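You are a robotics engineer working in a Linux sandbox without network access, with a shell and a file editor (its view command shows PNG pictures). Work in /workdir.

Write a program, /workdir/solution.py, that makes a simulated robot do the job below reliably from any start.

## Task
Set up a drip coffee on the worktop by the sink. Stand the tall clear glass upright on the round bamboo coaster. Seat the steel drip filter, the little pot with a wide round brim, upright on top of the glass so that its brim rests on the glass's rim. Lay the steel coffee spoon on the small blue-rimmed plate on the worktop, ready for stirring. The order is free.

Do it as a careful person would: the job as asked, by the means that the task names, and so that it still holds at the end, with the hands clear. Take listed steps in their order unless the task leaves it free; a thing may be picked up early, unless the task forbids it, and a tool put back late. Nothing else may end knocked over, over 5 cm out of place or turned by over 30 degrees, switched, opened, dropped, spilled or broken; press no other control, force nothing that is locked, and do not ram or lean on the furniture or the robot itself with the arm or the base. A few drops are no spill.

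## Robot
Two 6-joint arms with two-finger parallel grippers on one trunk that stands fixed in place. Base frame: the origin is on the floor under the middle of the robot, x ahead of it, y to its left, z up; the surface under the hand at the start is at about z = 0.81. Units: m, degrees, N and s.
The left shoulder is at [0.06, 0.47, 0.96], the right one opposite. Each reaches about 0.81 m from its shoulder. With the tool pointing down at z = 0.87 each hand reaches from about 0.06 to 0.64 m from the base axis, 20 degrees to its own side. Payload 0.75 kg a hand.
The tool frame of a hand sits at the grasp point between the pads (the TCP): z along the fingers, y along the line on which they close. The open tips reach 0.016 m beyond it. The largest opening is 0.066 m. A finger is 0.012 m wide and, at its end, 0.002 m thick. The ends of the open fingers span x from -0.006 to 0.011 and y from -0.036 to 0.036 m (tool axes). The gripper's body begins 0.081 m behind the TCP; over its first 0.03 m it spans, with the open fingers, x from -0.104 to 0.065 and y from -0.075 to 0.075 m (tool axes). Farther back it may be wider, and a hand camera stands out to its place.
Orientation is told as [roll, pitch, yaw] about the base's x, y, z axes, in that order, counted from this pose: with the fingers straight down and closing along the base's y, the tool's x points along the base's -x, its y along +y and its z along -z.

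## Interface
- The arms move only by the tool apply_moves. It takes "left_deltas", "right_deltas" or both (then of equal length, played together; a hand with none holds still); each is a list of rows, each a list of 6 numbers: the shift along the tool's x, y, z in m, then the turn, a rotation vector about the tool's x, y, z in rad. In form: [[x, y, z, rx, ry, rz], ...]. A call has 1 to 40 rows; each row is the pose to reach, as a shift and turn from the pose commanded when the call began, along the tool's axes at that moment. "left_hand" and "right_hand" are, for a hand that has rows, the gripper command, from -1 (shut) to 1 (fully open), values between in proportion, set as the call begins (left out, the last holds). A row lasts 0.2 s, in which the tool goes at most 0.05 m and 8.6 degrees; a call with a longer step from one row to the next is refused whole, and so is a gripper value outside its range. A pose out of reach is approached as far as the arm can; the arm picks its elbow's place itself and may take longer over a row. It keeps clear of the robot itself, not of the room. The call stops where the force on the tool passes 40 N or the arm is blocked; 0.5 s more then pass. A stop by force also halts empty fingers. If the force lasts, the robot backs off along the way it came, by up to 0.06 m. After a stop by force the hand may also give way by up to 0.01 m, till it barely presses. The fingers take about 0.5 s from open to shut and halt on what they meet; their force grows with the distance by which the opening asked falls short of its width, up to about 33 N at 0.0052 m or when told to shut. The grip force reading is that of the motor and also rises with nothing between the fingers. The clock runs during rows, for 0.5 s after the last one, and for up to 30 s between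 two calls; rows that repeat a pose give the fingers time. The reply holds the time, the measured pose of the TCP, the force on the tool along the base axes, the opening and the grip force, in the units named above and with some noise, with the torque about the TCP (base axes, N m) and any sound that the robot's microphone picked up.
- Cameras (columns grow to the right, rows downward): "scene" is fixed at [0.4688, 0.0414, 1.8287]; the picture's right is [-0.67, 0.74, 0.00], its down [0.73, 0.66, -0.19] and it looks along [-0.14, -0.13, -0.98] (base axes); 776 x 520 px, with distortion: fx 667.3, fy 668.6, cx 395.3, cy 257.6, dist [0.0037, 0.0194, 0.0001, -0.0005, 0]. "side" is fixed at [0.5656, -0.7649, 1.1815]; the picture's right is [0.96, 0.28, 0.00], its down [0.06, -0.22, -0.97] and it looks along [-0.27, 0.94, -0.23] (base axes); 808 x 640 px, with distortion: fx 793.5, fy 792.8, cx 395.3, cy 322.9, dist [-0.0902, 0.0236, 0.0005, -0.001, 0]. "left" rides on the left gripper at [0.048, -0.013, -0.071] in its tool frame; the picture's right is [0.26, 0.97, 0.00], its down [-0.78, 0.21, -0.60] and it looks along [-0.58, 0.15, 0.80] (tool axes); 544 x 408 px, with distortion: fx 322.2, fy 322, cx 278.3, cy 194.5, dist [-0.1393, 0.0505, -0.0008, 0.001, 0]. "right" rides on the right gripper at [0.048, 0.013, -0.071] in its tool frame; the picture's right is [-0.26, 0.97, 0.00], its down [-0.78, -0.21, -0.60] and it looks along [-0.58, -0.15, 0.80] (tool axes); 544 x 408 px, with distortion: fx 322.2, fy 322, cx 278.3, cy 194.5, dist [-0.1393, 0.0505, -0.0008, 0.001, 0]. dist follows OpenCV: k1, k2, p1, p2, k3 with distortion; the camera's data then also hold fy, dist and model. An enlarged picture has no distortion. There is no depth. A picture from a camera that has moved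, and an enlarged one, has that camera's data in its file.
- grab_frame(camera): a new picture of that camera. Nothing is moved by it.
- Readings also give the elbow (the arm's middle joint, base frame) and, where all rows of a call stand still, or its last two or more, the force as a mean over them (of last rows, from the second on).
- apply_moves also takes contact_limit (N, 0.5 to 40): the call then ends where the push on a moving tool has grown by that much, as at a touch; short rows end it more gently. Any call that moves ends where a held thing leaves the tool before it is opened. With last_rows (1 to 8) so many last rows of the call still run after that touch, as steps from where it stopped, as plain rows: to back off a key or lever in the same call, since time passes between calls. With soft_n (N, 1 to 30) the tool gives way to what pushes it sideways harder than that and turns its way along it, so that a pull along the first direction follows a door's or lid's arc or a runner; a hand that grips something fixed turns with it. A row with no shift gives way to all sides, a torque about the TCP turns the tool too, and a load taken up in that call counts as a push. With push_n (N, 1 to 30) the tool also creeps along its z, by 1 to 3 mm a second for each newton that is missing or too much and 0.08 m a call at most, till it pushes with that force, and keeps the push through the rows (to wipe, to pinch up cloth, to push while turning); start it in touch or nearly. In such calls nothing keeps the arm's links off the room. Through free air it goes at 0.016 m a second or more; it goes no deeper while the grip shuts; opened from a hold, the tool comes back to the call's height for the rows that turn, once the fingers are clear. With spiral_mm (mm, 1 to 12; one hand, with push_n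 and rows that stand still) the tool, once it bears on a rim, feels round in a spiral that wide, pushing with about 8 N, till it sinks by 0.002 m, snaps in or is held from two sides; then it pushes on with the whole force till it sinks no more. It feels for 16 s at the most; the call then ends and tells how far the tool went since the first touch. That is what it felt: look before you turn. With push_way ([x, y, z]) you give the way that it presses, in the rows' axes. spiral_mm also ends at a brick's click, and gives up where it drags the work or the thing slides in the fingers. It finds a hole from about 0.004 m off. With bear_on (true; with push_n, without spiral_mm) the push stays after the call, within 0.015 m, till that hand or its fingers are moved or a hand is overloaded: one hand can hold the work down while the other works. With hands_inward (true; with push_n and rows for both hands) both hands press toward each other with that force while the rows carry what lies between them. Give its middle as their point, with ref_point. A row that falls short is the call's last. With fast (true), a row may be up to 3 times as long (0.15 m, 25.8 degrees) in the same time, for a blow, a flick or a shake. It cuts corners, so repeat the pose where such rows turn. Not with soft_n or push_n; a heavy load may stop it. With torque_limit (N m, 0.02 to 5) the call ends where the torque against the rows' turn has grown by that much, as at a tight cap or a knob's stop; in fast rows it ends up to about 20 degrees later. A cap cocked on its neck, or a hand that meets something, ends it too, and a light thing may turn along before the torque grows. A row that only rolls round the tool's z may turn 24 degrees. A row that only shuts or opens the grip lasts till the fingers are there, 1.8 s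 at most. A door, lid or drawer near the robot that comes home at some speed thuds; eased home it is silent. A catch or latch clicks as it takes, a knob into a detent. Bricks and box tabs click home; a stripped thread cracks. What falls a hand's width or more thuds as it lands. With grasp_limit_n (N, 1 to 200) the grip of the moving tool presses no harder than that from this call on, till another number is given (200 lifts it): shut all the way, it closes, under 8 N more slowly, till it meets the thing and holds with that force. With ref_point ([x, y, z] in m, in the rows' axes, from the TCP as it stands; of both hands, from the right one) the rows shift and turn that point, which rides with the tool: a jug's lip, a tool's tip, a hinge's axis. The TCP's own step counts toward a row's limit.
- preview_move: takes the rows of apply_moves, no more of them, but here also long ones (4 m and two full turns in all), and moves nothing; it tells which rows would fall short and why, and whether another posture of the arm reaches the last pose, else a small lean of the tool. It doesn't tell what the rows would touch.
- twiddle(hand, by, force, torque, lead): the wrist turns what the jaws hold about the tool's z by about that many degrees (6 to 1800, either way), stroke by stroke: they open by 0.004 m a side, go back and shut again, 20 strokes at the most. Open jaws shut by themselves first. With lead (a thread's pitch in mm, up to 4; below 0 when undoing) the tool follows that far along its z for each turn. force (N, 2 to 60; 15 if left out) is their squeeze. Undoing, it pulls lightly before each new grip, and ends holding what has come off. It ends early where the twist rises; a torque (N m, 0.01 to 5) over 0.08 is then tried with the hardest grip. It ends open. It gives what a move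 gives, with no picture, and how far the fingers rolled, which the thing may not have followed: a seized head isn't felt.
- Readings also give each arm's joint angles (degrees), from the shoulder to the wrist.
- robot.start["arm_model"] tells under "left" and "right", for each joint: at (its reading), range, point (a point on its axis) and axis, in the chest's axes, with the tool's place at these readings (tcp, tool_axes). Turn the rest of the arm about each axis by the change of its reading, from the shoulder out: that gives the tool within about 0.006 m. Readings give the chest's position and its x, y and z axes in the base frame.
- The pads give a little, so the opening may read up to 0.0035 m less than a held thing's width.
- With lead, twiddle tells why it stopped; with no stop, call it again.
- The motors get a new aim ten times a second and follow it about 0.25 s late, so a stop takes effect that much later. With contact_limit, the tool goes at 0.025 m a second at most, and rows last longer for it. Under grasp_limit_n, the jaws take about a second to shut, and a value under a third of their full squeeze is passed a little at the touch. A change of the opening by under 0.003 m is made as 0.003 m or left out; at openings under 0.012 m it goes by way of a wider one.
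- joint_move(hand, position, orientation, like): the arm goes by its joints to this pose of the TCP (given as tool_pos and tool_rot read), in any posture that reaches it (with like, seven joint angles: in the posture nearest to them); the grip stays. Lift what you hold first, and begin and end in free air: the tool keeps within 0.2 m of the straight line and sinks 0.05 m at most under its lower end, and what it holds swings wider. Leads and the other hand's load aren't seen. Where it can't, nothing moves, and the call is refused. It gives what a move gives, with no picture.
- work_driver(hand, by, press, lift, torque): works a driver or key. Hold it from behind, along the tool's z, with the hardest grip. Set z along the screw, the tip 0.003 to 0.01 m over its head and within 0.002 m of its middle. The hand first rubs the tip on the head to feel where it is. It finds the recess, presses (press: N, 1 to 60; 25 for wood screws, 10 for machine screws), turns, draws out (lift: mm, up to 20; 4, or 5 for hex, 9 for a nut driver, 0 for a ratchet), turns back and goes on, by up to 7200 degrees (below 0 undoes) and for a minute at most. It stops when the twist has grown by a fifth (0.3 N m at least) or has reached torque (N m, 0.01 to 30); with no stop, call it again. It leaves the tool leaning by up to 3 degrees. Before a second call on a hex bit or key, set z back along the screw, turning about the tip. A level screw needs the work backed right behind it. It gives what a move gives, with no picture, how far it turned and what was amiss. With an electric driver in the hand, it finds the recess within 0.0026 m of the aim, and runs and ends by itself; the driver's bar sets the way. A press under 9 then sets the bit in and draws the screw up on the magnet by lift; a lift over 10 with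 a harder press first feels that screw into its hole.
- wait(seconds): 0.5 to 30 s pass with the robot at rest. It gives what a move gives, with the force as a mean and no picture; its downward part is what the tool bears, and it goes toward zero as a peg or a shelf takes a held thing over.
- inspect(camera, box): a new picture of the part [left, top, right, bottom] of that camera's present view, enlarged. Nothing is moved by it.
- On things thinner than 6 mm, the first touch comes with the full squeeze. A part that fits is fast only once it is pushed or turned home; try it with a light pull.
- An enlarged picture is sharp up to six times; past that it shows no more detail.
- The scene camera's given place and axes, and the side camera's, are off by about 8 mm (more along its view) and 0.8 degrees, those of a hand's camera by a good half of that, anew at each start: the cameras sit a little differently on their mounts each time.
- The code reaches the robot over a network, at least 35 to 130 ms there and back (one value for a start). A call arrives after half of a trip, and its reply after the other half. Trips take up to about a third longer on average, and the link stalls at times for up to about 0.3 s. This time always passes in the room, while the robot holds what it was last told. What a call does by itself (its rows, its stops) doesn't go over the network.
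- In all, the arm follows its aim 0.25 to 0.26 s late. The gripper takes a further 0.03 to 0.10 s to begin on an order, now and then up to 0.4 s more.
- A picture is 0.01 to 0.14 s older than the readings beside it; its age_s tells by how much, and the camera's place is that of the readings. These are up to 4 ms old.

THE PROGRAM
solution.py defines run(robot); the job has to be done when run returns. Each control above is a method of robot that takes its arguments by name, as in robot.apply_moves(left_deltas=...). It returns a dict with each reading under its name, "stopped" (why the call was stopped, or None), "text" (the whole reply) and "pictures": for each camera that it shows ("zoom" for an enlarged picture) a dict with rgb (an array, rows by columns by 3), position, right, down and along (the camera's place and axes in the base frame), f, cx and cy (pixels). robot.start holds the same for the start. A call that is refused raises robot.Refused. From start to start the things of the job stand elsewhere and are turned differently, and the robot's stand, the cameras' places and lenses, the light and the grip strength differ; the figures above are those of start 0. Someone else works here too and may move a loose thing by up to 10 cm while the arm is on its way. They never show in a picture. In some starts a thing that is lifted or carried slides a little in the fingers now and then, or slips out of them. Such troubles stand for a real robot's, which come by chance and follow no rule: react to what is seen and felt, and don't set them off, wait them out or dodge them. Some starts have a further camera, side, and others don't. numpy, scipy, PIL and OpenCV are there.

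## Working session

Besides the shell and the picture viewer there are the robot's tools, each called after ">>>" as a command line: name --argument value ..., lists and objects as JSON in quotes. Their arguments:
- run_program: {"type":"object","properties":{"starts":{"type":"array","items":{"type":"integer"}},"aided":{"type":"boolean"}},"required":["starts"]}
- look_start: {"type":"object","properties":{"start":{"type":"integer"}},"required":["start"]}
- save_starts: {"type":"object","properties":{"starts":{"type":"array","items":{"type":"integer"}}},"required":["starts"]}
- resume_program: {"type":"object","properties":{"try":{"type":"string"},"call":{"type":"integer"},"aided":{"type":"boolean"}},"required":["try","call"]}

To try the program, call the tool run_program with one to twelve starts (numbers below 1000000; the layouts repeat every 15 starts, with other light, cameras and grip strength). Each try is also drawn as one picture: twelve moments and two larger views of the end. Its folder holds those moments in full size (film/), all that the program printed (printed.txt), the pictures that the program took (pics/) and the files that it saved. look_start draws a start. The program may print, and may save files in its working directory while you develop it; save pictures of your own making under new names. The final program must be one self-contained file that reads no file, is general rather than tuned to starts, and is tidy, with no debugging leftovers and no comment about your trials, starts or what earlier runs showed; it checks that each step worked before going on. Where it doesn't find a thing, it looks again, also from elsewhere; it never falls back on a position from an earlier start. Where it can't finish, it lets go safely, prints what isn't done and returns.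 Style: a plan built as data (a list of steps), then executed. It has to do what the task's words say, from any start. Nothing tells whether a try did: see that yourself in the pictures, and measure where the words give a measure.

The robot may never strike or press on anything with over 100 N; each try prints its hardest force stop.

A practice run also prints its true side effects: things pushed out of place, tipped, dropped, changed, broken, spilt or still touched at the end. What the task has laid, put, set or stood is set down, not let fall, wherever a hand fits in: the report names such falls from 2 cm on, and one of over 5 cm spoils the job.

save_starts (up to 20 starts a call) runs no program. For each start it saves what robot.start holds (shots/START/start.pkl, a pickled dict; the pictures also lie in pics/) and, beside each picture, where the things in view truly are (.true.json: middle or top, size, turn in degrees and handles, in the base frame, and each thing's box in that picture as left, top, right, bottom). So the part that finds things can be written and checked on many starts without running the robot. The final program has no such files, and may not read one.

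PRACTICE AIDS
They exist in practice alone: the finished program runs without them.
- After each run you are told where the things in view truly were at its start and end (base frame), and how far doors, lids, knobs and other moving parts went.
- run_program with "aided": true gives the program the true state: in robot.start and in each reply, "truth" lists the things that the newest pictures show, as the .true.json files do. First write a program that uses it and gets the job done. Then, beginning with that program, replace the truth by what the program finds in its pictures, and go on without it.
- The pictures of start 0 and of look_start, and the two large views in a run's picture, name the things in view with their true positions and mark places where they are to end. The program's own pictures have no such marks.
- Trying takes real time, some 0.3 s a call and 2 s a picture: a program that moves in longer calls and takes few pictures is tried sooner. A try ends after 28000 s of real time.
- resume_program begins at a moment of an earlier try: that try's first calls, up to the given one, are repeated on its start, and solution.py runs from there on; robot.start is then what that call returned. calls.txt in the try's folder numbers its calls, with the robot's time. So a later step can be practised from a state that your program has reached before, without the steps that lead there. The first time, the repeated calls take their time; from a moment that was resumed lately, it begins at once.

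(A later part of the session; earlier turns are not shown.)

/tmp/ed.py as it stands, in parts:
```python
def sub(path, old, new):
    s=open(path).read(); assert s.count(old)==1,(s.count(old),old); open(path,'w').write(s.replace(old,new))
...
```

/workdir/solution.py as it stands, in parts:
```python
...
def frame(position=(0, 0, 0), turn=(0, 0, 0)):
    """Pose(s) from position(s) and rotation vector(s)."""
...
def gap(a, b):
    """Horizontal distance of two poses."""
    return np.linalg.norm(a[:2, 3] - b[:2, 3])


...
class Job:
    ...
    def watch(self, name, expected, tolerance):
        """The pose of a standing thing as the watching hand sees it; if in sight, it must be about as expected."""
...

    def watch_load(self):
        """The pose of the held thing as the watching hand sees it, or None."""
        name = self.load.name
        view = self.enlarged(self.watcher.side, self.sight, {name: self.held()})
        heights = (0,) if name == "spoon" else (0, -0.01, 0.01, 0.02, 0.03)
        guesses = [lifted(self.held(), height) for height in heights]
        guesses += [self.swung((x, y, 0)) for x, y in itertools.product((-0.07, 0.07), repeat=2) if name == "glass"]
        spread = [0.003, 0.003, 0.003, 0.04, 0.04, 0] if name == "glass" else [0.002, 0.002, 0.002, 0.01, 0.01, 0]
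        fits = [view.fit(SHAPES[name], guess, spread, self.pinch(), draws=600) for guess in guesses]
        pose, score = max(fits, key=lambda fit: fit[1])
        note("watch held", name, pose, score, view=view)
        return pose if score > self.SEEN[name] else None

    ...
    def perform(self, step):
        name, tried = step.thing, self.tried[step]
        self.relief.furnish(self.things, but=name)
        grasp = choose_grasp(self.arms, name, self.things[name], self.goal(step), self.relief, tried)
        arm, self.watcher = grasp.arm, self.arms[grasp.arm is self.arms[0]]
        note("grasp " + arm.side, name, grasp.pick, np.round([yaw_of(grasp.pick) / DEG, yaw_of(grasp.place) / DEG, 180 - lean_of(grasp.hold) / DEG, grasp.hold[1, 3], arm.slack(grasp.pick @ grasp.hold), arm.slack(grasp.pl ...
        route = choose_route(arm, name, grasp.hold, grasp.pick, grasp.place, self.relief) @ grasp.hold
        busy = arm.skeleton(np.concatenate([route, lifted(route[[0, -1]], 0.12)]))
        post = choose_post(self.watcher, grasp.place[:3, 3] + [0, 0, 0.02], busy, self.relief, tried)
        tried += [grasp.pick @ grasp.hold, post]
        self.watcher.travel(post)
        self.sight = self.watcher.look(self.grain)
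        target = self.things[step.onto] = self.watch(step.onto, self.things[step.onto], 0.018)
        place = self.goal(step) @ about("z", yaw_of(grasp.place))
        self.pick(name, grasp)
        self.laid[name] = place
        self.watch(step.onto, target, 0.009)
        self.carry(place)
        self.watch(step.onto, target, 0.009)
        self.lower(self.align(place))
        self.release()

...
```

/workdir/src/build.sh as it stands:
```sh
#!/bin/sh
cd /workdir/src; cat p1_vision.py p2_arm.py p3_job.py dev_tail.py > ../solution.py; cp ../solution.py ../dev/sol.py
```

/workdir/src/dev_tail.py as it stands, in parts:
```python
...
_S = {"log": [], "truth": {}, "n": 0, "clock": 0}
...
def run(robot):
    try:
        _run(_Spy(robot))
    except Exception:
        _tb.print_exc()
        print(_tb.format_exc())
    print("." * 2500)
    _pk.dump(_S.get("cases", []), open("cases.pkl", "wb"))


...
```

```bash
cd /workdir && cat > dev/b_along.py <<'E'
import glob,pickle,numpy as np,os,sys
np.set_printoptions(suppress=True,linewidth=220,precision=1)
H={'glass':0.115,'filter':0.066,'coaster':0.006,'plate':0.023,'spoon':0.01}
def err(c):
    if c['truth'] is None: return None
    p=c['pose']; return (p[:3,3]+p[:3,2]*H[c['name']]/2-np.array(c['truth']['centre']))*1000
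load,onto=sys.argv[1:3]
R=[];names=[]
for d in sorted(glob.glob('/workdir/runs/0[12][0-9]_start*')):
    if int(d.split('/')[-1][:3])<14 or not os.path.exists(d+'/cases.pkl'): continue
    C=pickle.load(open(d+'/cases.pkl','rb'))
    iw=[i for i,c in enumerate(C) if c['what']=='watch held' and c['name']==load]
    if not iw: continue
    i=iw[-1]; wf=C[i]; cf=C[i+1]
    if cf['what']!='held': continue
    ig=[j for j in range(i) if C[j]['what']=='confirm' and C[j]['name']==onto and C[j]['held'] is None]
    wg=C[ig[-1]]
    sg=wg['things'][onto]
    if any(c['truth'] is None for c in (wf,cf,wg)): continue
    s=wg['pose'][:3,3]-wg['view_pose'][:3,3]; u=np.r_[s[:2],0]/np.hypot(*s[:2]); v=np.cross([0,0,1],u); B=np.array([u,v,[0,0,1]])
    Sg=(sg[:3,3]+[0,0,H[onto]/2]-np.array(wg['truth']['centre']))*1000
    s2=wf['pose'][:3,3]+[0,0,H[load]/3]-wf['view_pose'][:3,3]
    row=np.r_[B@err(wg),B@Sg,B@err(wf),B@err(cf),np.hypot(*s2[:2])/-s2[2],np.hypot(*s[:2]),wg['side']=='left']
    R.append(row); names.append(d.split('/')[-1])
R=np.array(R)
for n,r in zip(names,R):
    if '-v' in sys.argv: print(n.ljust(16),'Wg-Cf',r[0:2]-r[9:11],'Sg-Cf',r[3:5]-r[9:11],'Wf-Cf',r[6:9]-r[9:12],'Cfz',round(r[11],1),r[12:].round(2))
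Wg,Sg,Wf,Cf,k=R[:,0:3],R[:,3:6],R[:,6:9],R[:,9:12],R[:,12]
def st(n,e): print(n.ljust(28),'mean %.1f sd %.1f max %.1f rms %.1f'%(e.mean(),e.std(),abs(e).max(),np.sqrt((e*e).mean())))
print(len(R))
Wfz=Wf[:,0]+(Wf[:,2]-Cf[:,2])*k
st('along Wg-Cf',Wg[:,0]-Cf[:,0]); st('along Sg-Cf',Sg[:,0]-Cf[:,0]); st('along Wg-Wf',Wg[:,0]-Wf[:,0]); st('along Wg-Wf@Cz',Wg[:,0]-Wfz)
st('along Wg-Sg',Wg[:,0]-Sg[:,0])
d=Cf-Wf; s=np.c_[k,0*k,-np.ones_like(k)]; s/=np.linalg.norm(s,axis=1)[:,None]
L=Cf-(d-0.75*(d*s).sum(1)[:,None]*s)
st('present',Wg[:,0]-L[:,0]); st('scene target',Sg[:,0]-L[:,0]); st('mean target',(Sg+Wg)[:,0]/2-L[:,0])
st('lat Wg-Wf',Wg[:,1]-Wf[:,1]); st('lat Sg-Cf',Sg[:,1]-Cf[:,1]); st('z Cf',Cf[:,2]); st('z Wf',Wf[:,2]); st('z L',L[:,2])
E
python3 dev/b_along.py filter glass -v; python3 dev/b_along.py glass coaster
```

```text
014_start45      Wg-Cf [ 2.5 -0.5] Sg-Cf [0.5 0.2] Wf-Cf [-1.1  0.4 -0.1] Cfz 0.6 [1.7 0.4 1. ]
014_start46      Wg-Cf [2.5 0.9] Sg-Cf [-2.9 -0.9] Wf-Cf [0.7 0.6 1. ] Cfz -0.5 [1.7 0.5 1. ]
014_start47      Wg-Cf [4.5 0.6] Sg-Cf [4.2 0.2] Wf-Cf [-1.5  0.6  0.8] Cfz 0.7 [1.7 0.4 0. ]
014_start48      Wg-Cf [ 1.5 -0.6] Sg-Cf [-1.8 -1.1] Wf-Cf [0.5 0.1 1.5] Cfz -0.6 [1.7 0.4 1. ]
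014_start49      Wg-Cf [ 1.9 -0.3] Sg-Cf [-2.3  0.2] Wf-Cf [ 1.9  0.6 -0.1] Cfz -0.8 [1.7 0.4 1. ]
014_start50      Wg-Cf [ 3.9 -0.9] Sg-Cf [ 0.3 -1.1] Wf-Cf [0.4 0.9 2.7] Cfz -1.4 [1.7 0.5 1. ]
014_start51      Wg-Cf [ 1.9 -0.4] Sg-Cf [-1.5 -0.1] Wf-Cf [-2.4 -0.6  2.2] Cfz 0.2 [1.7 0.4 0. ]
014_start52      Wg-Cf [1.  1.5] Sg-Cf [-0.5  1.4] Wf-Cf [-1.   0.4  0.4] Cfz -0.4 [1.7 0.4 1. ]
014_start53      Wg-Cf [0.9 0.9] Sg-Cf [-0.7 -0.7] Wf-Cf [-0.5 -0.6  0.3] Cfz -0.3 [1.7 0.5 1. ]
014_start54      Wg-Cf [1.2 0.7] Sg-Cf [-1.1 -0.1] Wf-Cf [-1.1  0.8  1.2] Cfz -0.8 [1.7 0.4 0. ]
014_start55      Wg-Cf [ 3.6 -0. ] Sg-Cf [1.9 0.6] Wf-Cf [ 2.7  0.7 -0.6] Cfz -0.9 [1.7 0.4 1. ]
014_start56      Wg-Cf [3.8 1.6] Sg-Cf [1.4 1.3] Wf-Cf [1.2 0.1 1.1] Cfz -1.2 [1.7 0.4 1. ]
015_start57      Wg-Cf [ 5.5 -0.8] Sg-Cf [ 0.3 -1. ] Wf-Cf [-4.4  0.4  4.7] Cfz 1.1 [1.6 0.4 0. ]
015_start58      Wg-Cf [2.7 1.3] Sg-Cf [-1.4  2.7] Wf-Cf [-0.8  1.   1. ] Cfz -1.1 [1.7 0.4 0. ]
015_start59      Wg-Cf [0.8 1.6] Sg-Cf [-1.5  1.3] Wf-Cf [-1.7  1.3  1.5] Cfz -0.6 [1.7 0.4 0. ]
015_start60      Wg-Cf [ 2.8 -2.5] Sg-Cf [ 0.6 -1.6] Wf-Cf [-1.9 -0.5  1.6] Cfz -1.8 [1.7 0.5 1. ]
015_start61      Wg-Cf [2.6 0.9] Sg-Cf [-1.9  1.4] Wf-Cf [1.7 0.1 1.9] Cfz -1.2 [1.7 0.4 1. ]
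015_start62      Wg-Cf [4.2 1.6] Sg-Cf [0.7 0.9] Wf-Cf [-0.5  0.5  1.2] Cfz -0.1 [1.7 0.3 0. ]
015_start63      Wg-Cf [ 2.2 -2.2] Sg-Cf [-1.8 -1.5] Wf-Cf [ 0.  -0.3  2.7] Cfz -1.4 [1.7 0.4 1. ]
015_start64      Wg-Cf [ 3.3 -0.9] Sg-Cf [-1.9 -2.4] Wf-Cf [-0.  -0.3  1. ] Cfz 0.1 [1.7 0.4 1. ]
015_start65      Wg-Cf [ 3.6 -1. ] Sg-Cf [ 1.  -1.9] Wf-Cf [ 1.2 -0.2  0.8] Cfz 0.1 [1.7 0.4 1. ]
015_start66      Wg-Cf [ 2.4 -0.1] Sg-Cf [-1.3 -1. ] Wf-Cf [-0.3  1.4  2.2] Cfz -1.1 [1.7 0.4 0. ]
015_start67      Wg-Cf [1.8 2.1] Sg-Cf [-2.5  2.6] Wf-Cf [-1.2  0.4 -1. ] Cfz 1.1 [1.7 0.4 1. ]
015_start68      Wg-Cf [3.3 2.6] Sg-Cf [-1.1  2. ] Wf-Cf [1.5 1.6 3.2] Cfz -2.5 [1.7 0.5 1. ]
018_start2353    Wg-Cf [3.4 2.3] Sg-Cf [1.5 2.1] Wf-Cf [-0.7  2.1  2.6] Cfz -1.5 [1.7 0.4 0. ]
019_start4835    Wg-Cf [ 3.1 -1.4] Sg-Cf [ 1.5 -5.3] Wf-Cf [1.  1.  1.4] Cfz -1.0 [1.6 0.4 1. ]
019_start57      Wg-Cf [5.6 0.5] Sg-Cf [1.5 0.4] Wf-Cf [-3.4  0.2  4.9] Cfz 0.5 [1.7 0.4 0. ]
019_start58      Wg-Cf [2.6 2.1] Sg-Cf [0.2 3. ] Wf-Cf [ 0.4  0.5 -0. ] Cfz 0.2 [1.7 0.3 0. ]
019_start6076    Wg-Cf [1.7 0.4] Sg-Cf [-1.2 -0.7] Wf-Cf [-2.9  0.4  2.3] Cfz 0.5 [1.7 0.4 1. ]
019_start7317    Wg-Cf [3.6 1.3] Sg-Cf [0.7 0.9] Wf-Cf [-1.   1.6  1.6] Cfz 0.1 [1.7 0.4 0. ]
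020_start102     Wg-Cf [ 2.4 -0.5] Sg-Cf [ 1.3 -1.6] Wf-Cf [-2.3  0.7  0.7] Cfz 0.6 [1.6 0.4 0. ]
020_start2353    Wg-Cf [1.8 3.3] Sg-Cf [0.2 3. ] Wf-Cf [-0.4  2.   2.7] Cfz -2.1 [1.6 0.4 0. ]
020_start58      Wg-Cf [2.5 1.9] Sg-Cf [-0.3  2.9] Wf-Cf [-0.1  1.6  0.3] Cfz -0.2 [1.7 0.4 0. ]
020_start70      Wg-Cf [ 3.5 -0.5] Sg-Cf [ 0.1 -0.5] Wf-Cf [0.2 0.4 0.9] Cfz -0.2 [1.7 0.4 1. ]
020_start71      Wg-Cf [2.9 0.2] Sg-Cf [ 1.3 -0.7] Wf-Cf [-0.2 -0.1 -0.1] Cfz -0.8 [1.7 0.4 1. ]
020_start72      Wg-Cf [2.  1.4] Sg-Cf [0.4 2. ] Wf-Cf [-2.8  1.5  2.3] Cfz -0.6 [1.6 0.4 0. ]
020_start73      Wg-Cf [1.2 3.2] Sg-Cf [-0.4  2.7] Wf-Cf [-1.4  2.8  2.7] Cfz -3.2 [1.7 0.4 0. ]
020_start7317    Wg-Cf [4.3 1.1] Sg-Cf [1.5 0.8] Wf-Cf [0.  1.1 2.1] Cfz -1.4 [1.7 0.4 0. ]
020_start74      Wg-Cf [1.6 3. ] Sg-Cf [-0.5  1.1] Wf-Cf [-2.5  1.4  2.6] Cfz -1.2 [1.8 0.4 0. ]
020_start75      Wg-Cf [ 2.1 -2.6] Sg-Cf [ 0.6 -2.6] Wf-Cf [-1.3 -1.5  1.9] Cfz -1.1 [1.7 0.5 1. ]
020_start76      Wg-Cf [0.6 0.5] Sg-Cf [-1.7 -0.9] Wf-Cf [ 0.5 -0.1 -0.6] Cfz -0.3 [1.6 0.4 1. ]
020_start77      Wg-Cf [5.3 0.5] Sg-Cf [1.3 0.9] Wf-Cf [ 0.7 -0.3  1. ] Cfz 0.7 [1.7 0.4 0. ]
022_start20202   Wg-Cf [4.4 1.4] Sg-Cf [2.3 0.3] Wf-Cf [-1.6  1.2  2.2] Cfz -0.5 [1.7 0.4 0. ]
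43
along Wg-Cf                  mean 2.8 sd 1.3 max 5.6 rms 3.0
along Sg-Cf                  mean -0.1 sd 1.5 max 4.2 rms 1.5
along Wg-Wf                  mean 3.3 sd 1.9 max 9.9 rms 3.9
along Wg-Wf@Cz               mean 0.9 sd 1.9 max 4.7 rms 2.1
along Wg-Sg                  mean 2.8 sd 1.2 max 5.3 rms 3.1
present                      mean 2.5 sd 1.3 max 6.0 rms 2.8
scene target                 mean -0.3 sd 1.6 max 4.7 rms 1.7
mean target                  mean 1.1 sd 1.3 max 4.8 rms 1.7
lat Wg-Wf                    mean -0.0 sd 1.0 max 2.4 rms 1.0
lat Sg-Cf                    mean 0.2 sd 1.7 max 5.3 rms 1.8
z Cf                         mean -0.6 sd 0.9 max 3.2 rms 1.1
z Wf                         mean 0.9 sd 1.3 max 5.7 rms 1.6
z L                          mean 0.4 sd 0.9 max 3.3 rms 1.0
44
along Wg-Cf                  mean 3.3 sd 4.7 max 20.1 rms 5.7
along Sg-Cf                  mean 1.9 sd 4.9 max 19.8 rms 5.3
along Wg-Wf                  mean 5.0 sd 3.1 max 15.3 rms 5.9
along Wg-Wf@Cz               mean 1.5 sd 4.0 max 16.7 rms 4.3
along Wg-Sg                  mean 1.4 sd 0.6 max 2.4 rms 1.5
present                      mean 3.3 sd 3.6 max 18.1 rms 4.9
scene target                 mean 1.9 sd 3.9 max 16.1 rms 4.3
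mean target                  mean 2.6 sd 3.7 max 17.1 rms 4.5
lat Wg-Wf                    mean 0.2 sd 0.9 max 2.0 rms 0.9
lat Sg-Cf                    mean -0.9 sd 2.8 max 8.2 rms 2.9
z Cf                         mean 0.7 sd 3.4 max 18.6 rms 3.5
z Wf                         mean 3.2 sd 2.7 max 17.8 rms 4.2
z L                          mean 2.0 sd 3.1 max 19.5 rms 3.7
```

```bash
cd /workdir && cat /tmp/ed.py && cat > /tmp/e1.py <<'E'
exec(open('/tmp/ed.py').read())
sub(p3, '''    def watch_load(self):
''', '''    def pinpoint(self, name):
        """Refine a standing thing's place, and return it as the watching hand alone sees it.

        Across its line of sight that hand knows best where the thing is; along it, the scene camera.
        """
        seen = self.watch(name, self.things[name], 0.018)
        way = (seen - self.sight.pose)[:3, 3] * [1, 1, 0] / gap(seen, self.sight.pose)
        beyond = np.clip((seen - self.things[name])[:3, 3] @ way, -0.004, 0.004)
        self.things[name] = frame(-0.8 * beyond * way) @ seen
        return seen

    def watch_load(self):
''')
sub(p3, '''        target = self.things[step.onto] = self.watch(step.onto, self.things[step.onto], 0.018)
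''', '''        target = self.pinpoint(step.onto)
''')
E
python3 /tmp/e1.py; cp src/dev_tail.py /tmp/dev_tail_keep.py; cat >> src/dev_tail.py <<'E'


_align = Job.align


def _bad_align(self, place):
    aim = _align(self, place)
    if self.load.name == "filter" and not _S.get("spoilt"):
        _S["spoilt"] = True
        a = np.random.default_rng().uniform(0, 2 * np.pi)
        d = 0.011 * np.array([np.cos(a), np.sin(a), 0])
        print("!! deliberate offset", d)
        return frame(d) @ aim
    return aim


Job.align = _bad_align
E
sed -i 's/print("." \* 2500)/print("." * 1500)/' src/dev_tail.py; sh src/build.sh; python3 -m py_compile solution.py
```

```text
def sub(path, old, new):
    s=open(path).read(); assert s.count(old)==1,(s.count(old),old); open(path,'w').write(s.replace(old,new))
p1,p2,p3=('/workdir/src/'+n+'.py' for n in('p1_vision','p2_arm','p3_job'))
```

>>> run_program --starts '[20202,47,50,61]' --aided true

```text
start 20202: the program ran to its end; ended at 294 s after 169 calls; force stops 0; side effects: none; picture: runs/023_start20202/film.png
truly, at the start (base frame, m): tall glass middle [0.537, -0.031, 0.868], turned -116.0 degrees; bamboo coaster middle [0.297, -0.045, 0.813], turned 94.0 degrees; drip coffee filter middle [0.331, 0.111, 0.843], turned -100.0 degrees; coffee spoon middle [0.307, 0.31, 0.815], turned 120.0 degrees; small plate middle [0.553, 0.166, 0.821], turned 102.0 degrees; dish brush middle [0.4, 0.45, 0.83], turned -90.0 degrees; bag of lemons middle [0.744, -0.648, 1.236], turned -90.0 degrees; soap pump middle [0.756, -0.56, 0.965], slid to -0.0 (shut 0.0, open 0.014); opened fish sauce bottle cap middle [0.72, 0.26, 1.004], turned -90.0 degrees; sink tap spout middle [0.692, -0.912, 1.154], turned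 to 0.0 degrees (shut 0.0, open 60.0); rice bowl middle [0.44, -0.572, 0.656], turned -90.0 degrees; bag of chayote middle [0.745, -0.47, 1.234], turned -90.0 degrees; small plate middle [0.46, -0.73, 0.639], turned -90.0 degrees
truly, at the end (base frame, m): tall glass middle [0.307, -0.038, 0.874], turned -97.0 degrees; bamboo coaster middle [0.297, -0.045, 0.813], turned 94.0 degrees; drip coffee filter middle [0.3, -0.042, 0.96], turned -94.0 degrees; coffee spoon middle [0.568, 0.157, 0.83], turned 147.0 degrees; small plate middle [0.553, 0.166, 0.821], turned 102.0 degrees; dish brush middle [0.4, 0.45, 0.83], turned -90.0 degrees; wiping cloth middle [0.49, 0.751, 0.816], its own corners [[0.371, 0.786, 0.813], [0.372, 0.782, 0.82], [0.589, 0.818, 0.819], [0.588, 0.822, 0.813]], 53% lying open; flask cup middle [0.73, 0.59, 1.042], turned -90.0 degrees; tomato ketchup bottle flip lid middle [0.73, 0.485, 1.01], turned to -0.0 degrees (shut 0.0, open 150.0)
truly, parts that move: soap pump slides from 0 (shut) to 14 (open) mm: -0 at the start, -0 to -0 on the way, -0 at the end; sink tap spout turns from 0 (shut) to 60 (open) degrees: 0 at the start, 0 to 0 on the way, 0 at the end; top window-side drawer slides from 0 (shut) to 360 (open) mm: -0 at the start, -0 to -0 on the way, -0 at the end; tomato ketchup bottle flip lid turns from 0 (shut) to 150 (open) degrees: -0 at the start, -0 to -0 on the way, -0 at the end; basin cupboard right door turns from 0 (shut) to 100 (open) degrees: 0 at the start, 0 to 0 on the way, 0 at the end
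   0.0039  0.0001  0.0233 -0.1058 -0.    ] | -true [-0.4 -5.3 -1.7] tilt 1 | sh [-1.9 -7.3  1.3] tw [ 1.7  1.5 -0.8]
[159 273.7s] watch held  filter  [298.6 -49.6 967.3] lean [ 0.2 -0.3] v=0.4162 | -true [ 0.6 -5.6 -0.7] tilt 0
[160 273.7s] held        filter  [298.2 -48.4 966.8] lean [ 0.2 -0. ] v=[ 0.4185  0.0039  0.      0.0559 -0.0229 -0.    ] | -true [ 0.2 -5.4 -1.2] tilt 0 | sh [-1.9 -7.3  1.2] tw [ 1.7  1.5 -0.9]
[161 276.9s] down        filter  [298.5 -45.9 962.4] lean [ 0.1 -0.5] v=0.001 | -true [ 0.5 -4.9 -1.6] tilt 0
PLACED down fi [-9 -3 91] t0
[162 278.0s] down        filter  [298.9 -46.3 958.5] lean [ 0.  -0.3] v=0.004 | -true [ 0.9 -5.3 -1.5] tilt 0
[168 293.4s] still       filter  [300.  -46.6 960. ] lean [-0.   0.2] v=0.6025 | -true [-0.  -4.6 -0. ] tilt 0
PLACED still fi [-7 -4 86] t0
[169 293.4s] still       spoon   [566.9 148.5 835. ] lean [0. 0.] v=0.5467 | -true [-1.1 -8.5  5. ] tilt 6
glass on the coaster: done
spoon on the plate: done
filter on the glass: done
.........................................................................................................................................................................................................................................................................................................................................................................................................................................................................................................................................................................................................................................................................................................................................................................................................................................................................................................................................................................................................................................................................................................................................................................................................................................................................................................................................................................................................................................................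...................................................................................................

start 47: the program ran to its end; ended at 340 s after 187 calls; force stops 0; side effects: none; picture: runs/023_start47/film.png
truly, at the start (base frame, m): tall glass middle [0.547, -0.059, 0.868], turned -56.0 degrees; bamboo coaster middle [0.299, -0.039, 0.813], turned 138.0 degrees; drip coffee filter middle [0.313, 0.182, 0.843], turned 84.0 degrees; coffee spoon middle [0.388, 0.315, 0.815], turned 6.0 degrees; small plate middle [0.516, 0.128, 0.821], turned 61.0 degrees; dish brush middle [0.4, 0.5, 0.83], turned -90.0 degrees; opened fish sauce bottle cap middle [0.72, 0.31, 1.004], turned -90.0 degrees; sink tap spout middle [0.692, -0.862, 1.154], turned to 0.0 degrees (shut 0.0, open 60.0); bag of lemons middle [0.744, -0.598, 1.236], turned -90.0 degrees; muddy lime middle [0.42, -0.096, 0.829], turned -90.0 degrees; opened fish sauce bottle middle [0.72, 0.31, 0.91], turned -90.0 degrees; soap pump middle [0.756, -0.51, 0.965], slid to -0.0 (shut 0.0, open 0.014); mung bean jar lid middle [0.71, 0.43, 0.915], turned -90.0 degrees; small plate middle [0.46, -0.68, 0.639], turned -90.0 degrees; rice bowl middle [0.44, -0.522, 0.656], turned -90.0 degrees
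truly, at the end (base frame, m): tall glass middle [0.302, -0.04, 0.874], turned -60.0 degrees; bamboo coaster middle [0.299, -0.039, 0.813], turned 138.0 degrees; drip coffee filter middle [0.298, -0.04, 0.96], turned 59.0 degrees; coffee spoon middle [0.5, 0.133, 0.83], turned -41.0 degrees; small plate middle [0.516, 0.128, 0.821], turned 61.0 degrees; dish brush middle [0.4, 0.5, 0.83], turned -90.0 degrees; muddy lime middle [0.37, -0.156, 0.828], turned -90.0 degrees
truly, parts that move: sink tap spout turns from 0 (shut) to 60 (open) degrees: 0 at the start, 0 to 0 on the way, 0 at the end; soap pump slides from 0 (shut) to 14 (open) mm: -0 at the start, -0 to -0 on the way, -0 at the end; tomato ketchup bottle flip lid turns from 0 (shut) to 150 (open) degrees: -0 at the start, -0 to -0 on the way, -0 at the end; top window-side drawer slides from 0 (shut) to 360 (open) mm: -0 at the start, -0 to -0 on the way, -0 at the end
2] tilt 0
[176 317.3s] held        filter  [302.1 -67.4 973.9] lean [-0.1  0.2] v=[ 0.3332  0.003  -0.     -0.0345 -0.0019 -0.    ] | -true [  2.1 -26.4  -1.1] tilt 0 | sh [  6.5 -38.1   2.8] tw [-2.2  2.8  1.5]
[178 320.5s] watch held  filter  [302.7 -69.2 969.2] lean [-0.2 -0.6] v=0.4503 | -true [  2.7 -28.2  -1.8] tilt 0
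[179 320.5s] held        filter  [300.9 -67.7 969.8] lean [-0.2 -0. ] v=[ 0.3309  0.003   0.0004 -0.1373 -0.2136  0.    ] | -true [  0.9 -26.7  -0.2] tilt 0 | sh [  6.5 -38.1   2.8] tw [-2.2  2.8  1.5]
[180 324.1s] down        filter  [301.  -67.1 960.6] lean [-0.2 -0.1] v=0.001 | -true [  1.  -26.1  -0.4] tilt 0
PLACED down fi [-2 -1 87] t0
[186 339.2s] still       filter  [300.5 -65.2 960. ] lean [0.1 0.7] v=0.627 | -true [  2.5 -25.2  -0. ] tilt 0
PLACED still fi [-4  0 86] t0
[187 339.2s] still       spoon   [502.9 103.5 835. ] lean [0. 0.] v=0.5727 | -true [  2.9 -29.5   5. ] tilt 6
glass on the coaster: done
spoon on the plate: done
filter on the glass: done
............................................................................................................................................................................................................................................................................................................................................................................................................................................................................................................................................................................................................................................................................................................................................................................................................................................................................................................................................................................................................................................................................................................................................................................................................................................................................................................................................................................................................................................................................................................................................................

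start 50: the program ran to its end; ended at 211 s after 97 calls; force stops 0; side effects: sink glass tipped; picture: runs/023_start50/film.png
truly, at the start (base frame, m): tall glass middle [0.56, -0.09, 0.868], turned 39.0 degrees; bamboo coaster middle [0.356, -0.105, 0.813], turned -171.0 degrees; drip coffee filter middle [0.398, 0.07, 0.843], turned -104.0 degrees; coffee spoon middle [0.473, 0.252, 0.815], turned 37.0 degrees; small plate middle [0.604, 0.055, 0.821], turned 1.0 degrees; dish brush middle [0.45, 0.5, 0.83], turned -90.0 degrees; muddy lime middle [0.47, -0.159, 0.829], turned -90.0 degrees; sink tap spout middle [0.742, -0.862, 1.154], turned to 0.0 degrees (shut 0.0, open 60.0)
truly, at the end (base frame, m): tall glass middle [0.516, -0.067, 0.841], turned 84.0 degrees; bamboo coaster middle [0.356, -0.105, 0.813], turned -171.0 degrees; drip coffee filter middle [0.398, 0.07, 0.843], turned -104.0 degrees; coffee spoon middle [0.602, 0.052, 0.834], turned -39.0 degrees; small plate middle [0.604, 0.055, 0.821], turned 1.0 degrees; dish brush middle [0.45, 0.5, 0.83], turned -90.0 degrees; muddy lime middle [0.42, -0.219, 0.828], turned -90.0 degrees
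truly, parts that move: sink tap spout turns from 0 (shut) to 60 (open) degrees: 0 at the start, 0 to 0 on the way, 0 at the end; top window-side drawer slides from 0 (shut) to 360 (open) mm: -0 at the start, -0 to -0 on the way, -0 at the end
 [ 310.9 -268.6  867.5] lean [0. 0.] v=0.1399 | -true [-205.1 -201.6   26.5] tilt 86
[ 85 168.5s] search scene glass   [ 311.4 -269.5  867.5] lean [0. 0.] v=0.2516 | -true [-204.6 -202.5   26.5] tilt 86
[ 86 168.5s] found       glass   [ 311.  -268.6  867.5] lean [0. 0.] v=0.1403 | -true [-205.  -201.6   26.5] tilt 86
[ 88 178.6s] search left glass   [465.  103.9 867.5] lean [0. 0.] v=0.1455 | -true [-51.  170.9  26.5] tilt 86
[ 90 184.4s] search left glass   [ 558.6 -285.8  867.5] lean [0. 0.] v=0.17 | -true [  42.6 -218.8   26.5] tilt 86
[ 91 184.4s] found       glass   [ 559.2 -289.2  867.5] lean [0. 0.] v=0.0794 | -true [  43.2 -222.2   26.5] tilt 86
[ 94 196.7s] search right glass   [644.4  26.8 867.5] lean [0. 0.] v=0.0859 | -true [128.4  93.8  26.5] tilt 86
[ 96 202.7s] search right glass   [760.3 413.1 867.5] lean [0. 0.] v=0.0 | -true [244.3 480.1  26.5] tilt 86
The glass is not to be seen.
glass on the coaster: NOT done
spoon on the plate: done
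filter on the glass: NOT done
............................................................................................................................................................................................................................................................................................................................................................................................................................................................................................................................................................................................................................................................................................................................................................................................................................................................................................................................................................................................................................................................................................................................................................................................................................................................................................................................................................................................................................................................................................................................................................

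start 61: the program ran to its end; ended at 416 s after 225 calls; force stops 0; side effects: none; picture: runs/023_start61/film.png
truly, at the start (base frame, m): tall glass middle [0.59, -0.158, 0.868], turned -54.0 degrees; bamboo coaster middle [0.31, -0.094, 0.813], turned -38.0 degrees; drip coffee filter middle [0.337, 0.073, 0.843], turned -130.0 degrees; coffee spoon middle [0.478, 0.217, 0.815], turned -2.0 degrees; small plate middle [0.531, 0.08, 0.821], turned 48.0 degrees; muddy lime middle [0.42, -0.151, 0.829], turned -90.0 degrees; sink tap spout middle [0.692, -0.862, 1.154], turned to 0.0 degrees (shut 0.0, open 60.0); muddy lime middle [0.37, -0.211, 0.828], turned -90.0 degrees
truly, at the end (base frame, m): tall glass middle [0.306, -0.085, 0.874], turned -70.0 degrees; bamboo coaster middle [0.31, -0.094, 0.813], turned -38.0 degrees; drip coffee filter middle [0.304, -0.09, 0.96], turned -111.0 degrees; coffee spoon middle [0.517, 0.091, 0.83], turned -38.0 degrees; small plate middle [0.531, 0.08, 0.821], turned 48.0 degrees; dish brush middle [0.4, 0.5, 0.83], turned -90.0 degrees; muddy lime middle [0.37, -0.211, 0.828], turned -90.0 degrees
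truly, parts that move: sink tap spout turns from 0 (shut) to 60 (open) degrees: 0 at the start, 0 to 0 on the way, 0 at the end; soap pump slides from 0 (shut) to 14 (open) mm: -0 at the start, -0 to -0 on the way, -0 at the end; top window-side drawer slides from 0 (shut) to 360 (open) mm: -0 at the start, -0 to -0 on the way, -0 at the end; tomato ketchup bottle flip lid turns from 0 (shut) to 150 (open) degrees: -0 at the start, -0 to -0 on the way, -0 at the end
   ] | -true [  0.4 -25.3  -0.9] tilt 1 | sh [ -6.5 -18.2   0.2] tw [ 3.3 -0.1 -1.7]
[215 395.2s] watch held  filter  [ 307.4 -115.3  970. ] lean [0.4 0.2] v=0.5164 | -true [  2.4 -24.3   2. ] tilt 1
[216 395.2s] held        filter  [ 305.9 -116.8  966.6] lean [0.  0.2] v=[ 0.4958  0.0019 -0.     -0.0072  0.0377  0.    ] | -true [  0.9 -25.8  -0.4] tilt 1 | sh [ -6.5 -18.3  -0. ] tw [ 3.4 -0.  -1.7]
[217 398.1s] down        filter  [ 305.3 -115.4  960.1] lean [ 0.  -0.1] v=0.001 | -true [  1.3 -25.4   0.1] tilt 1
PLACED down fi [-2 -5 86] t1
[218 399.3s] down        filter  [ 305.7 -114.6  959.7] lean [-0.3 -0.5] v=0.004 | -true [  1.7 -25.6  -0.3] tilt 1
[224 415.0s] still       filter  [ 305.  -114.3  960. ] lean [-0.4  0.6] v=0.7146 | -true [  1.  -24.3  -0. ] tilt 0
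PLACED still fi [-2 -5 86] t0
[225 415.0s] still       spoon   [519.1  62.9 835. ] lean [0. 0.] v=0.5356 | -true [  2.1 -28.1   5. ] tilt 6
glass on the coaster: done
spoon on the plate: done
filter on the glass: done
............................................................................................................................................................................................................................................................................................................................................................................................................................................................................................................................................................................................................................................................................................................................................................................................................................................................................................................................................................................................................................................................................................................................................................................................................................................................................................................................................................................................................................................................................................................................................................
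```

```bash
cd /workdir && cp /tmp/dev_tail_keep.py src/dev_tail.py; sed -i 's/print("." \* 2500)/print("." * 2000)/' src/dev_tail.py; python3 dev/summ.py 023 | cut -c1-260; grep -v '^\.\.\.' runs/023_start50/printed.txt | cut -c1-270 | head -50
```

```text
== 023_start47 calls 187 340.2 s  |  done  done  done
        >> MOVED glass call 23 apply_moves [0.547, -0.059, 0.868] -> [0.498, -0.091, 0.868] tilt 0 last seen at call 22
     [ 24 53.2s] pick sees glass [545.5 -84.4 867.5] lean [0. 0.] v=0.0923 | -true [47.5 6.6 -0.5] tilt 0 
     Setback: the glass is not where it was seen
        ?? no lock at call 131 leeway 0.9 took 0.3
     !! deliberate offset [-0.00610654  0.00914933  0.        ]
     slides ['gl@57:5', 'fi@167:5']
     gl [ 1 -3 61] t0 | sp [-16   5   9] t6 | fi [-1 13 89] t4 | fi [-4  0 86] t0
== 023_start50 calls 97 210.5 s a |  NOT done  done  NOT done
        >> MOVED glass call 25 apply_moves [0.56, -0.09, 0.868] -> [0.48, -0.076, 0.869] tilt 46 last seen at call 24
     [ 26 54.9s] pick sees glass [ 560.6 -101. 867.5] lean [0. 0.] v=0.023 | -true [ 80.6 -25. -1.5] tilt 46 
     Setback: the glass is not where it was seen
        >> MOVED glass call 28 apply_moves [0.481, -0.075, 0.869] -> [0.516, -0.067, 0.841] tilt 86 last seen at call 27
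     The glass is not to be seen.
     The glass is not to be seen.
     sp [-2 -3 13] t6
== 023_start61 calls 225 416.0 s  |  done  done  done
     [ 35 71.0s] held glass [432.4 -83.4 870.4] lean [ 0.1 -2.5] v=[ 0.4041 0.0024 -0.0208 1.153 -1.2919 -0. ] | -true [ -1.6 -24.4 2.4] tilt 2 
     Setback: the glass is sliding out of the fingers
        !! call 145 apply_moves ['stopped in row 4 (right hand): the held thing left the tool; the commanded pose is now the measured one'] filter [0.313, 0.064, 0.843]
     Setback: the right arm stopped in row 4 (right hand): the held thing left the tool; the commanded pose is now the measured one
     !! deliberate offset [ 0.00683094 -0.00862196  0.        ]
     slides ['gl@35:-21', 'fi@204:-19']
     gl [122  41  55] t0 | gl [-3  7 61] t0 | sp [-14  11   9] t6 | fi [ 7 -9 89] t5 | fi [-2 -5 86] t0
== 023_start20202 calls 169 294.3 s  |  done  done  done
        ?? no lock at call 117 leeway 0.8 took 0.4
     !! deliberate offset [-0.00809569 -0.00744713  0.        ]
        >> MOVED glass call 148 apply_moves [0.298, -0.045, 0.874] -> [0.306, -0.038, 0.874] tilt 1 last seen at call 147
     gl [ 1  0 61] t0 | sp [15 -9  9] t6 | fi [-7 -8 89] t4 | fi [-7 -4 86] t0
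conf-co 0.69(61) 0.71(47) | pick-gl 0.02(50) 0.09(47) | held-gl 0.33(47) 0.38(61) | watc-gl 0.34(47) 0.36(61) | stil-gl 0.02(61) 0.42(47) | conf-pl 0.71(50) 0.81(20202) | pick-sp 0.71(50) 0.73(61) | held-sp 0.32(61) 0.44(47) | watc-sp 0.27(61) 0.4(47) | stil-s
[  7  16.7s] bearings    plate   [ 0.   0.  11.5] lean [0. 0.] v=0 | -true [-604.   -55.  -809.5] tilt 0 | sh [  2.9 -12.5  -0.6] tw [ 1.2 -2.8  1.9]
[  9  22.0s] bearings    plate   [ 0.   0.  11.5] lean [0. 0.] v=0 | -true [-604.   -55.  -809.5] tilt 0 | sh [-0.4 -6.5  0.4] tw [ 0.2 -1.8 -0.3]
[ 12  31.5s] search scene plate   [605.   43.6 821.5] lean [0. 0.] v=0.7466 | -true [  1.  -11.4   0.5] tilt 0
[ 13  31.5s] found       plate   [605.7  43.4 821.5] lean [0. 0.] v=0.8375 | -true [  1.7 -11.6   0.5] tilt 0
[ 13  31.5s] search scene coaster [ 354.9 -113.4  813. ] lean [0. 0.] v=0.5719 | -true [-1.1 -8.4  0. ] tilt 0
[ 14  31.5s] found       coaster [ 356.6 -115.4  813. ] lean [0. 0.] v=0.7774 | -true [  0.6 -10.4   0. ] tilt 0
[ 14  31.5s] search scene filter  [398.6  60.9 843. ] lean [0. 0.] v=0.6626 | -true [ 0.6 -9.1  0. ] tilt 0
[ 15  31.5s] found       filter  [399.5  59.5 843. ] lean [0. 0.] v=0.7566 | -true [  1.5 -10.5   0. ] tilt 0
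[ 15  31.5s] search scene glass   [ 558.5 -101.3  867.5] lean [0. 0.] v=0.4753 | -true [ -1.5 -11.3  -0.5] tilt 0
[ 16  31.5s] found       glass   [ 559.5 -101.4  867.5] lean [0. 0.] v=0.4061 | -true [ -0.5 -11.4  -0.5] tilt 0
[ 16  31.5s] search scene spoon   [474.1 241.  815. ] lean [0. 0.] v=0.7775 | -true [  1.1 -11.   -0. ] tilt 0
[ 17  31.5s] found       spoon   [475.2 241.4 815. ] lean [ 0. -0.] v=0.7578 | -true [  2.2 -10.6  -0. ] tilt 0
[ 17  31.5s] grasp right glass   [ 559.5 -101.4  867.5] lean [0. 0.] v=[60.    60.    30.305  0.035  0.066  0.211] | -true [ -0.5 -11.4  -0.5] tilt 0
[ 20  43.7s] confirm     coaster [ 356.9 -117.3  813. ] lean [0. 0.] v=0.7586 | -true [  0.9 -12.3   0. ] tilt 0 | sh [  2.5 -10.6  -0.4] tw [ 1.5 -1.9  0.9]
[ 22  50.2s] overhead    glass   [ 559.5 -101.4  867.5] lean [0. 0.] v=0 | -true [ -0.5 -11.4  -0.5] tilt 0 | sh [-1.7 -7.7  0. ] tw [-0.7 -1.8  0. ]
[ 24  52.5s] pick sees   glass   [ 559.3 -100.9  867.5] lean [0. 0.] v=0.4681 | -true [ -0.7 -10.9  -0.5] tilt 0 | sh [-1.6 -7.8 -0.1] tw [-0.7 -1.8  0.3]
   >> MOVED glass call 25 apply_moves [0.56, -0.09, 0.868] -> [0.48, -0.076, 0.869] tilt 46 last seen at call 24
[ 26  54.9s] pick sees   glass   [ 560.6 -101.   867.5] lean [0. 0.] v=0.023 | -true [ 80.6 -25.   -1.5] tilt 46 | sh [-1.4 -7.8  0.1] tw [-0.7 -1.7  0.4]
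Setback: the glass is not where it was seen
   >> MOVED glass call 28 apply_moves [0.481, -0.075, 0.869] -> [0.516, -0.067, 0.841] tilt 86 last seen at call 27
[ 29  68.1s] search scene plate   [605.   43.6 821.5] lean [0. 0.] v=0.7466 | -true [  1.  -11.4   0.5] tilt 0
[ 30  68.1s] found       plate   [605.7  43.4 821.5] lean [0. 0.] v=0.8378 | -true [  1.7 -11.6   0.5] tilt 0
[ 30  68.1s] search scene coaster [ 355.1 -113.5  813. ] lean [0. 0.] v=0.5708 | -true [-0.9 -8.5  0. ] tilt 0
[ 31  68.1s] found       coaster [ 356.6 -115.4  813. ] lean [0. 0.] v=0.7772 | -true [  0.6 -10.4   0. ] tilt 0
[ 31  68.1s] search scene filter  [398.6  60.9 843. ] lean [0. 0.] v=0.6608 | -true [ 0.6 -9.1  0. ] tilt 0
[ 32  68.1s] found       filter  [399.5  59.5 843. ] lean [0. 0.] v=0.7573 | -true [  1.5 -10.5   0. ] tilt 0
[ 32  68.1s] search scene glass   [ 311.4 -269.6  867.5] lean [0. 0.] v=0.2537 | -true [-204.6 -202.6   26.5] tilt 86
[ 33  68.1s] found       glass   [ 311.6 -268.9  867.5] lean [0. 0.] v=0.1457 | -true [-204.4 -201.9   26.5] tilt 86
[ 34  68.1s] search scene glass   [ 311.3 -269.5  867.5] lean [0. 0.] v=0.2552 | -true [-204.7 -202.5   26.5] tilt 86
[ 35  68.1s] found       glass   [ 311.  -268.6  867.5] lean [0. 0.] v=0.1408 | -true [-205.  -201.6   26.5] tilt 86
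[ 37  78.2s] search left glass   [761.4 299.8 867.5] lean [0. 0.] v=0.03 | -true [245.4 366.8  26.5] tilt 86
[ 39  83.5s] search left glass   [ 621.8 -428.   867.5] lean [0. 0.] v=0.1807 | -true [ 105.8 -361.    26.5] tilt 86
[ 40  83.5s] found       glass   [ 622.2 -429.8  867.5] lean [0. 0.] v=0.0895 | -true [ 106.2 -362.8   26.5] tilt 86
[ 43  95.4s] search right glass   [646.7  26.5 867.5] lean [0. 0.] v=0.0224 | -true [130.7  93.5  26.5] tilt 86
[ 45 101.2s] search right glass   [651.6  18.1 867.5] lean [0. 0.] v=0.0122 | -true [135.6  85.1  26.5] tilt 86
The glass is not to be seen.
[ 46 109.6s] search scene spoon   [474.1 241.  815. ] lean [ 0. -0.] v=0.7775 | -true [  1.1 -11.    0. ] tilt 0
[ 47 109.6s] found       spoon   [475.2 241.4 815. ] lean [ 0. -0.] v=0.7582 | -true [  2.2 -10.6   0. ] tilt 0
[ 47 109.6s] grasp left  spoon   [475.2 241.4 815. ] lean [ 0. -0.] v=[ 36.385 -40.     35.      0.      0.175   0.044] | -true [  2.2 -10.6   0. ] tilt 0
[ 50 115.4s] confirm     plate   [603.7  43.  821.5] lean [0. 0.] v=0.749 | -true [ -0.3 -12.    0.5] tilt 0 | sh [-0.8 -7.3 -0. ] tw [-0.4 -1.8  0.1]
[ 52 121.7s] overhead    spoon   [475.2 241.4 815. ] lean [ 0. -0.] v=0 | -true [  2.2 -10.6   0. ] tilt 0 | sh [  2.7 -16.5   4.6] tw [ 0.7 -3.1  0.4]
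[ 54 124.9s] pick sees   spoon   [473.5 239.9 815. ] lean [ 0. -0.] v=0.7416 | -true [  0.5 -12.1  -0. ] tilt 0 | sh [  3.4 -20.6   3.7] tw [ 0.4 -2.8 -0.9]
[ 56 127.4s] pick sees   spoon   [473.9 240.3 815. ] lean [ 0. -0.] v=0.7131 | -true [  0.9 -11.7   0. ] tilt 0 | sh [  3.3 -21.4   3.6] tw [ 0.4 -2.7 -1.1]
[ 58 130.6s] at grasp    spoon   [476.4 238.3 816.1] lean [-0.7  0.3] v=0.0031 | -true [  3.4 -13.7   1.1] tilt 0
[ 59 132.3s] shut        spoon   [477.8 237.3 816.6] lean [-0.8  0.6] v=0.0055 | -true [  1.8 -11.7   1.6] tilt 1
[ 61 133.7s] held        spoon   [476.7 242.  830.5] lean [0.2 0.5] v=[ 0.5691  0.0055 -0.0019 -0.      0.4999  0.1438] | -true [ 3.7 -9.  -0.5] tilt 0 | sh [  3.6 -21.1   3.4] tw [ 0.5 -2.6 -1. ]
[ 62 133.7s] confirm     plate   [603.5  42.8 821.5] lean [0. 0.] v=0.7439 | -true [ -0.5 -12.2   0.5] tilt 0 | sh [-0.8 -7.3 -0. ] tw [-0.4 -1.8  0.1]
[ 62 133.7s] route       spoon   [510.7 202.9 833. ] lean [0. 0.] v=[0.018 0.018 0.018 0.018 0.018 0.018 0.018 0.041 0.041 0.041 0.041] | -true [ 37.7 -48.1   1. ] tilt 0
[ 64 138.1s] held        spoon   [509.9 202.3 832.6] lean [-0.1  0.2] v=[ 0.546   0.0055 -0.0005 -0.     -0.4783 -0.1516] | -true [  5.9 -10.7  -1.4] tilt 0 | sh [ -0.  -22.    2.4] tw [ 0.4 -1.8 -1.2]
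[ 66 145.2s] held        spoon   [599.5  47.5 852.2] lean [ 1.7 -1.9] v=[ 0.5705  0.0053 -0.002   0.      1.7348 -0.7602] | -true [  6.5 -14.5  -2.8] tilt 3 | sh [ -4.  -17.7  -0.4] tw [ 1.  -1.5 -0.2]
```

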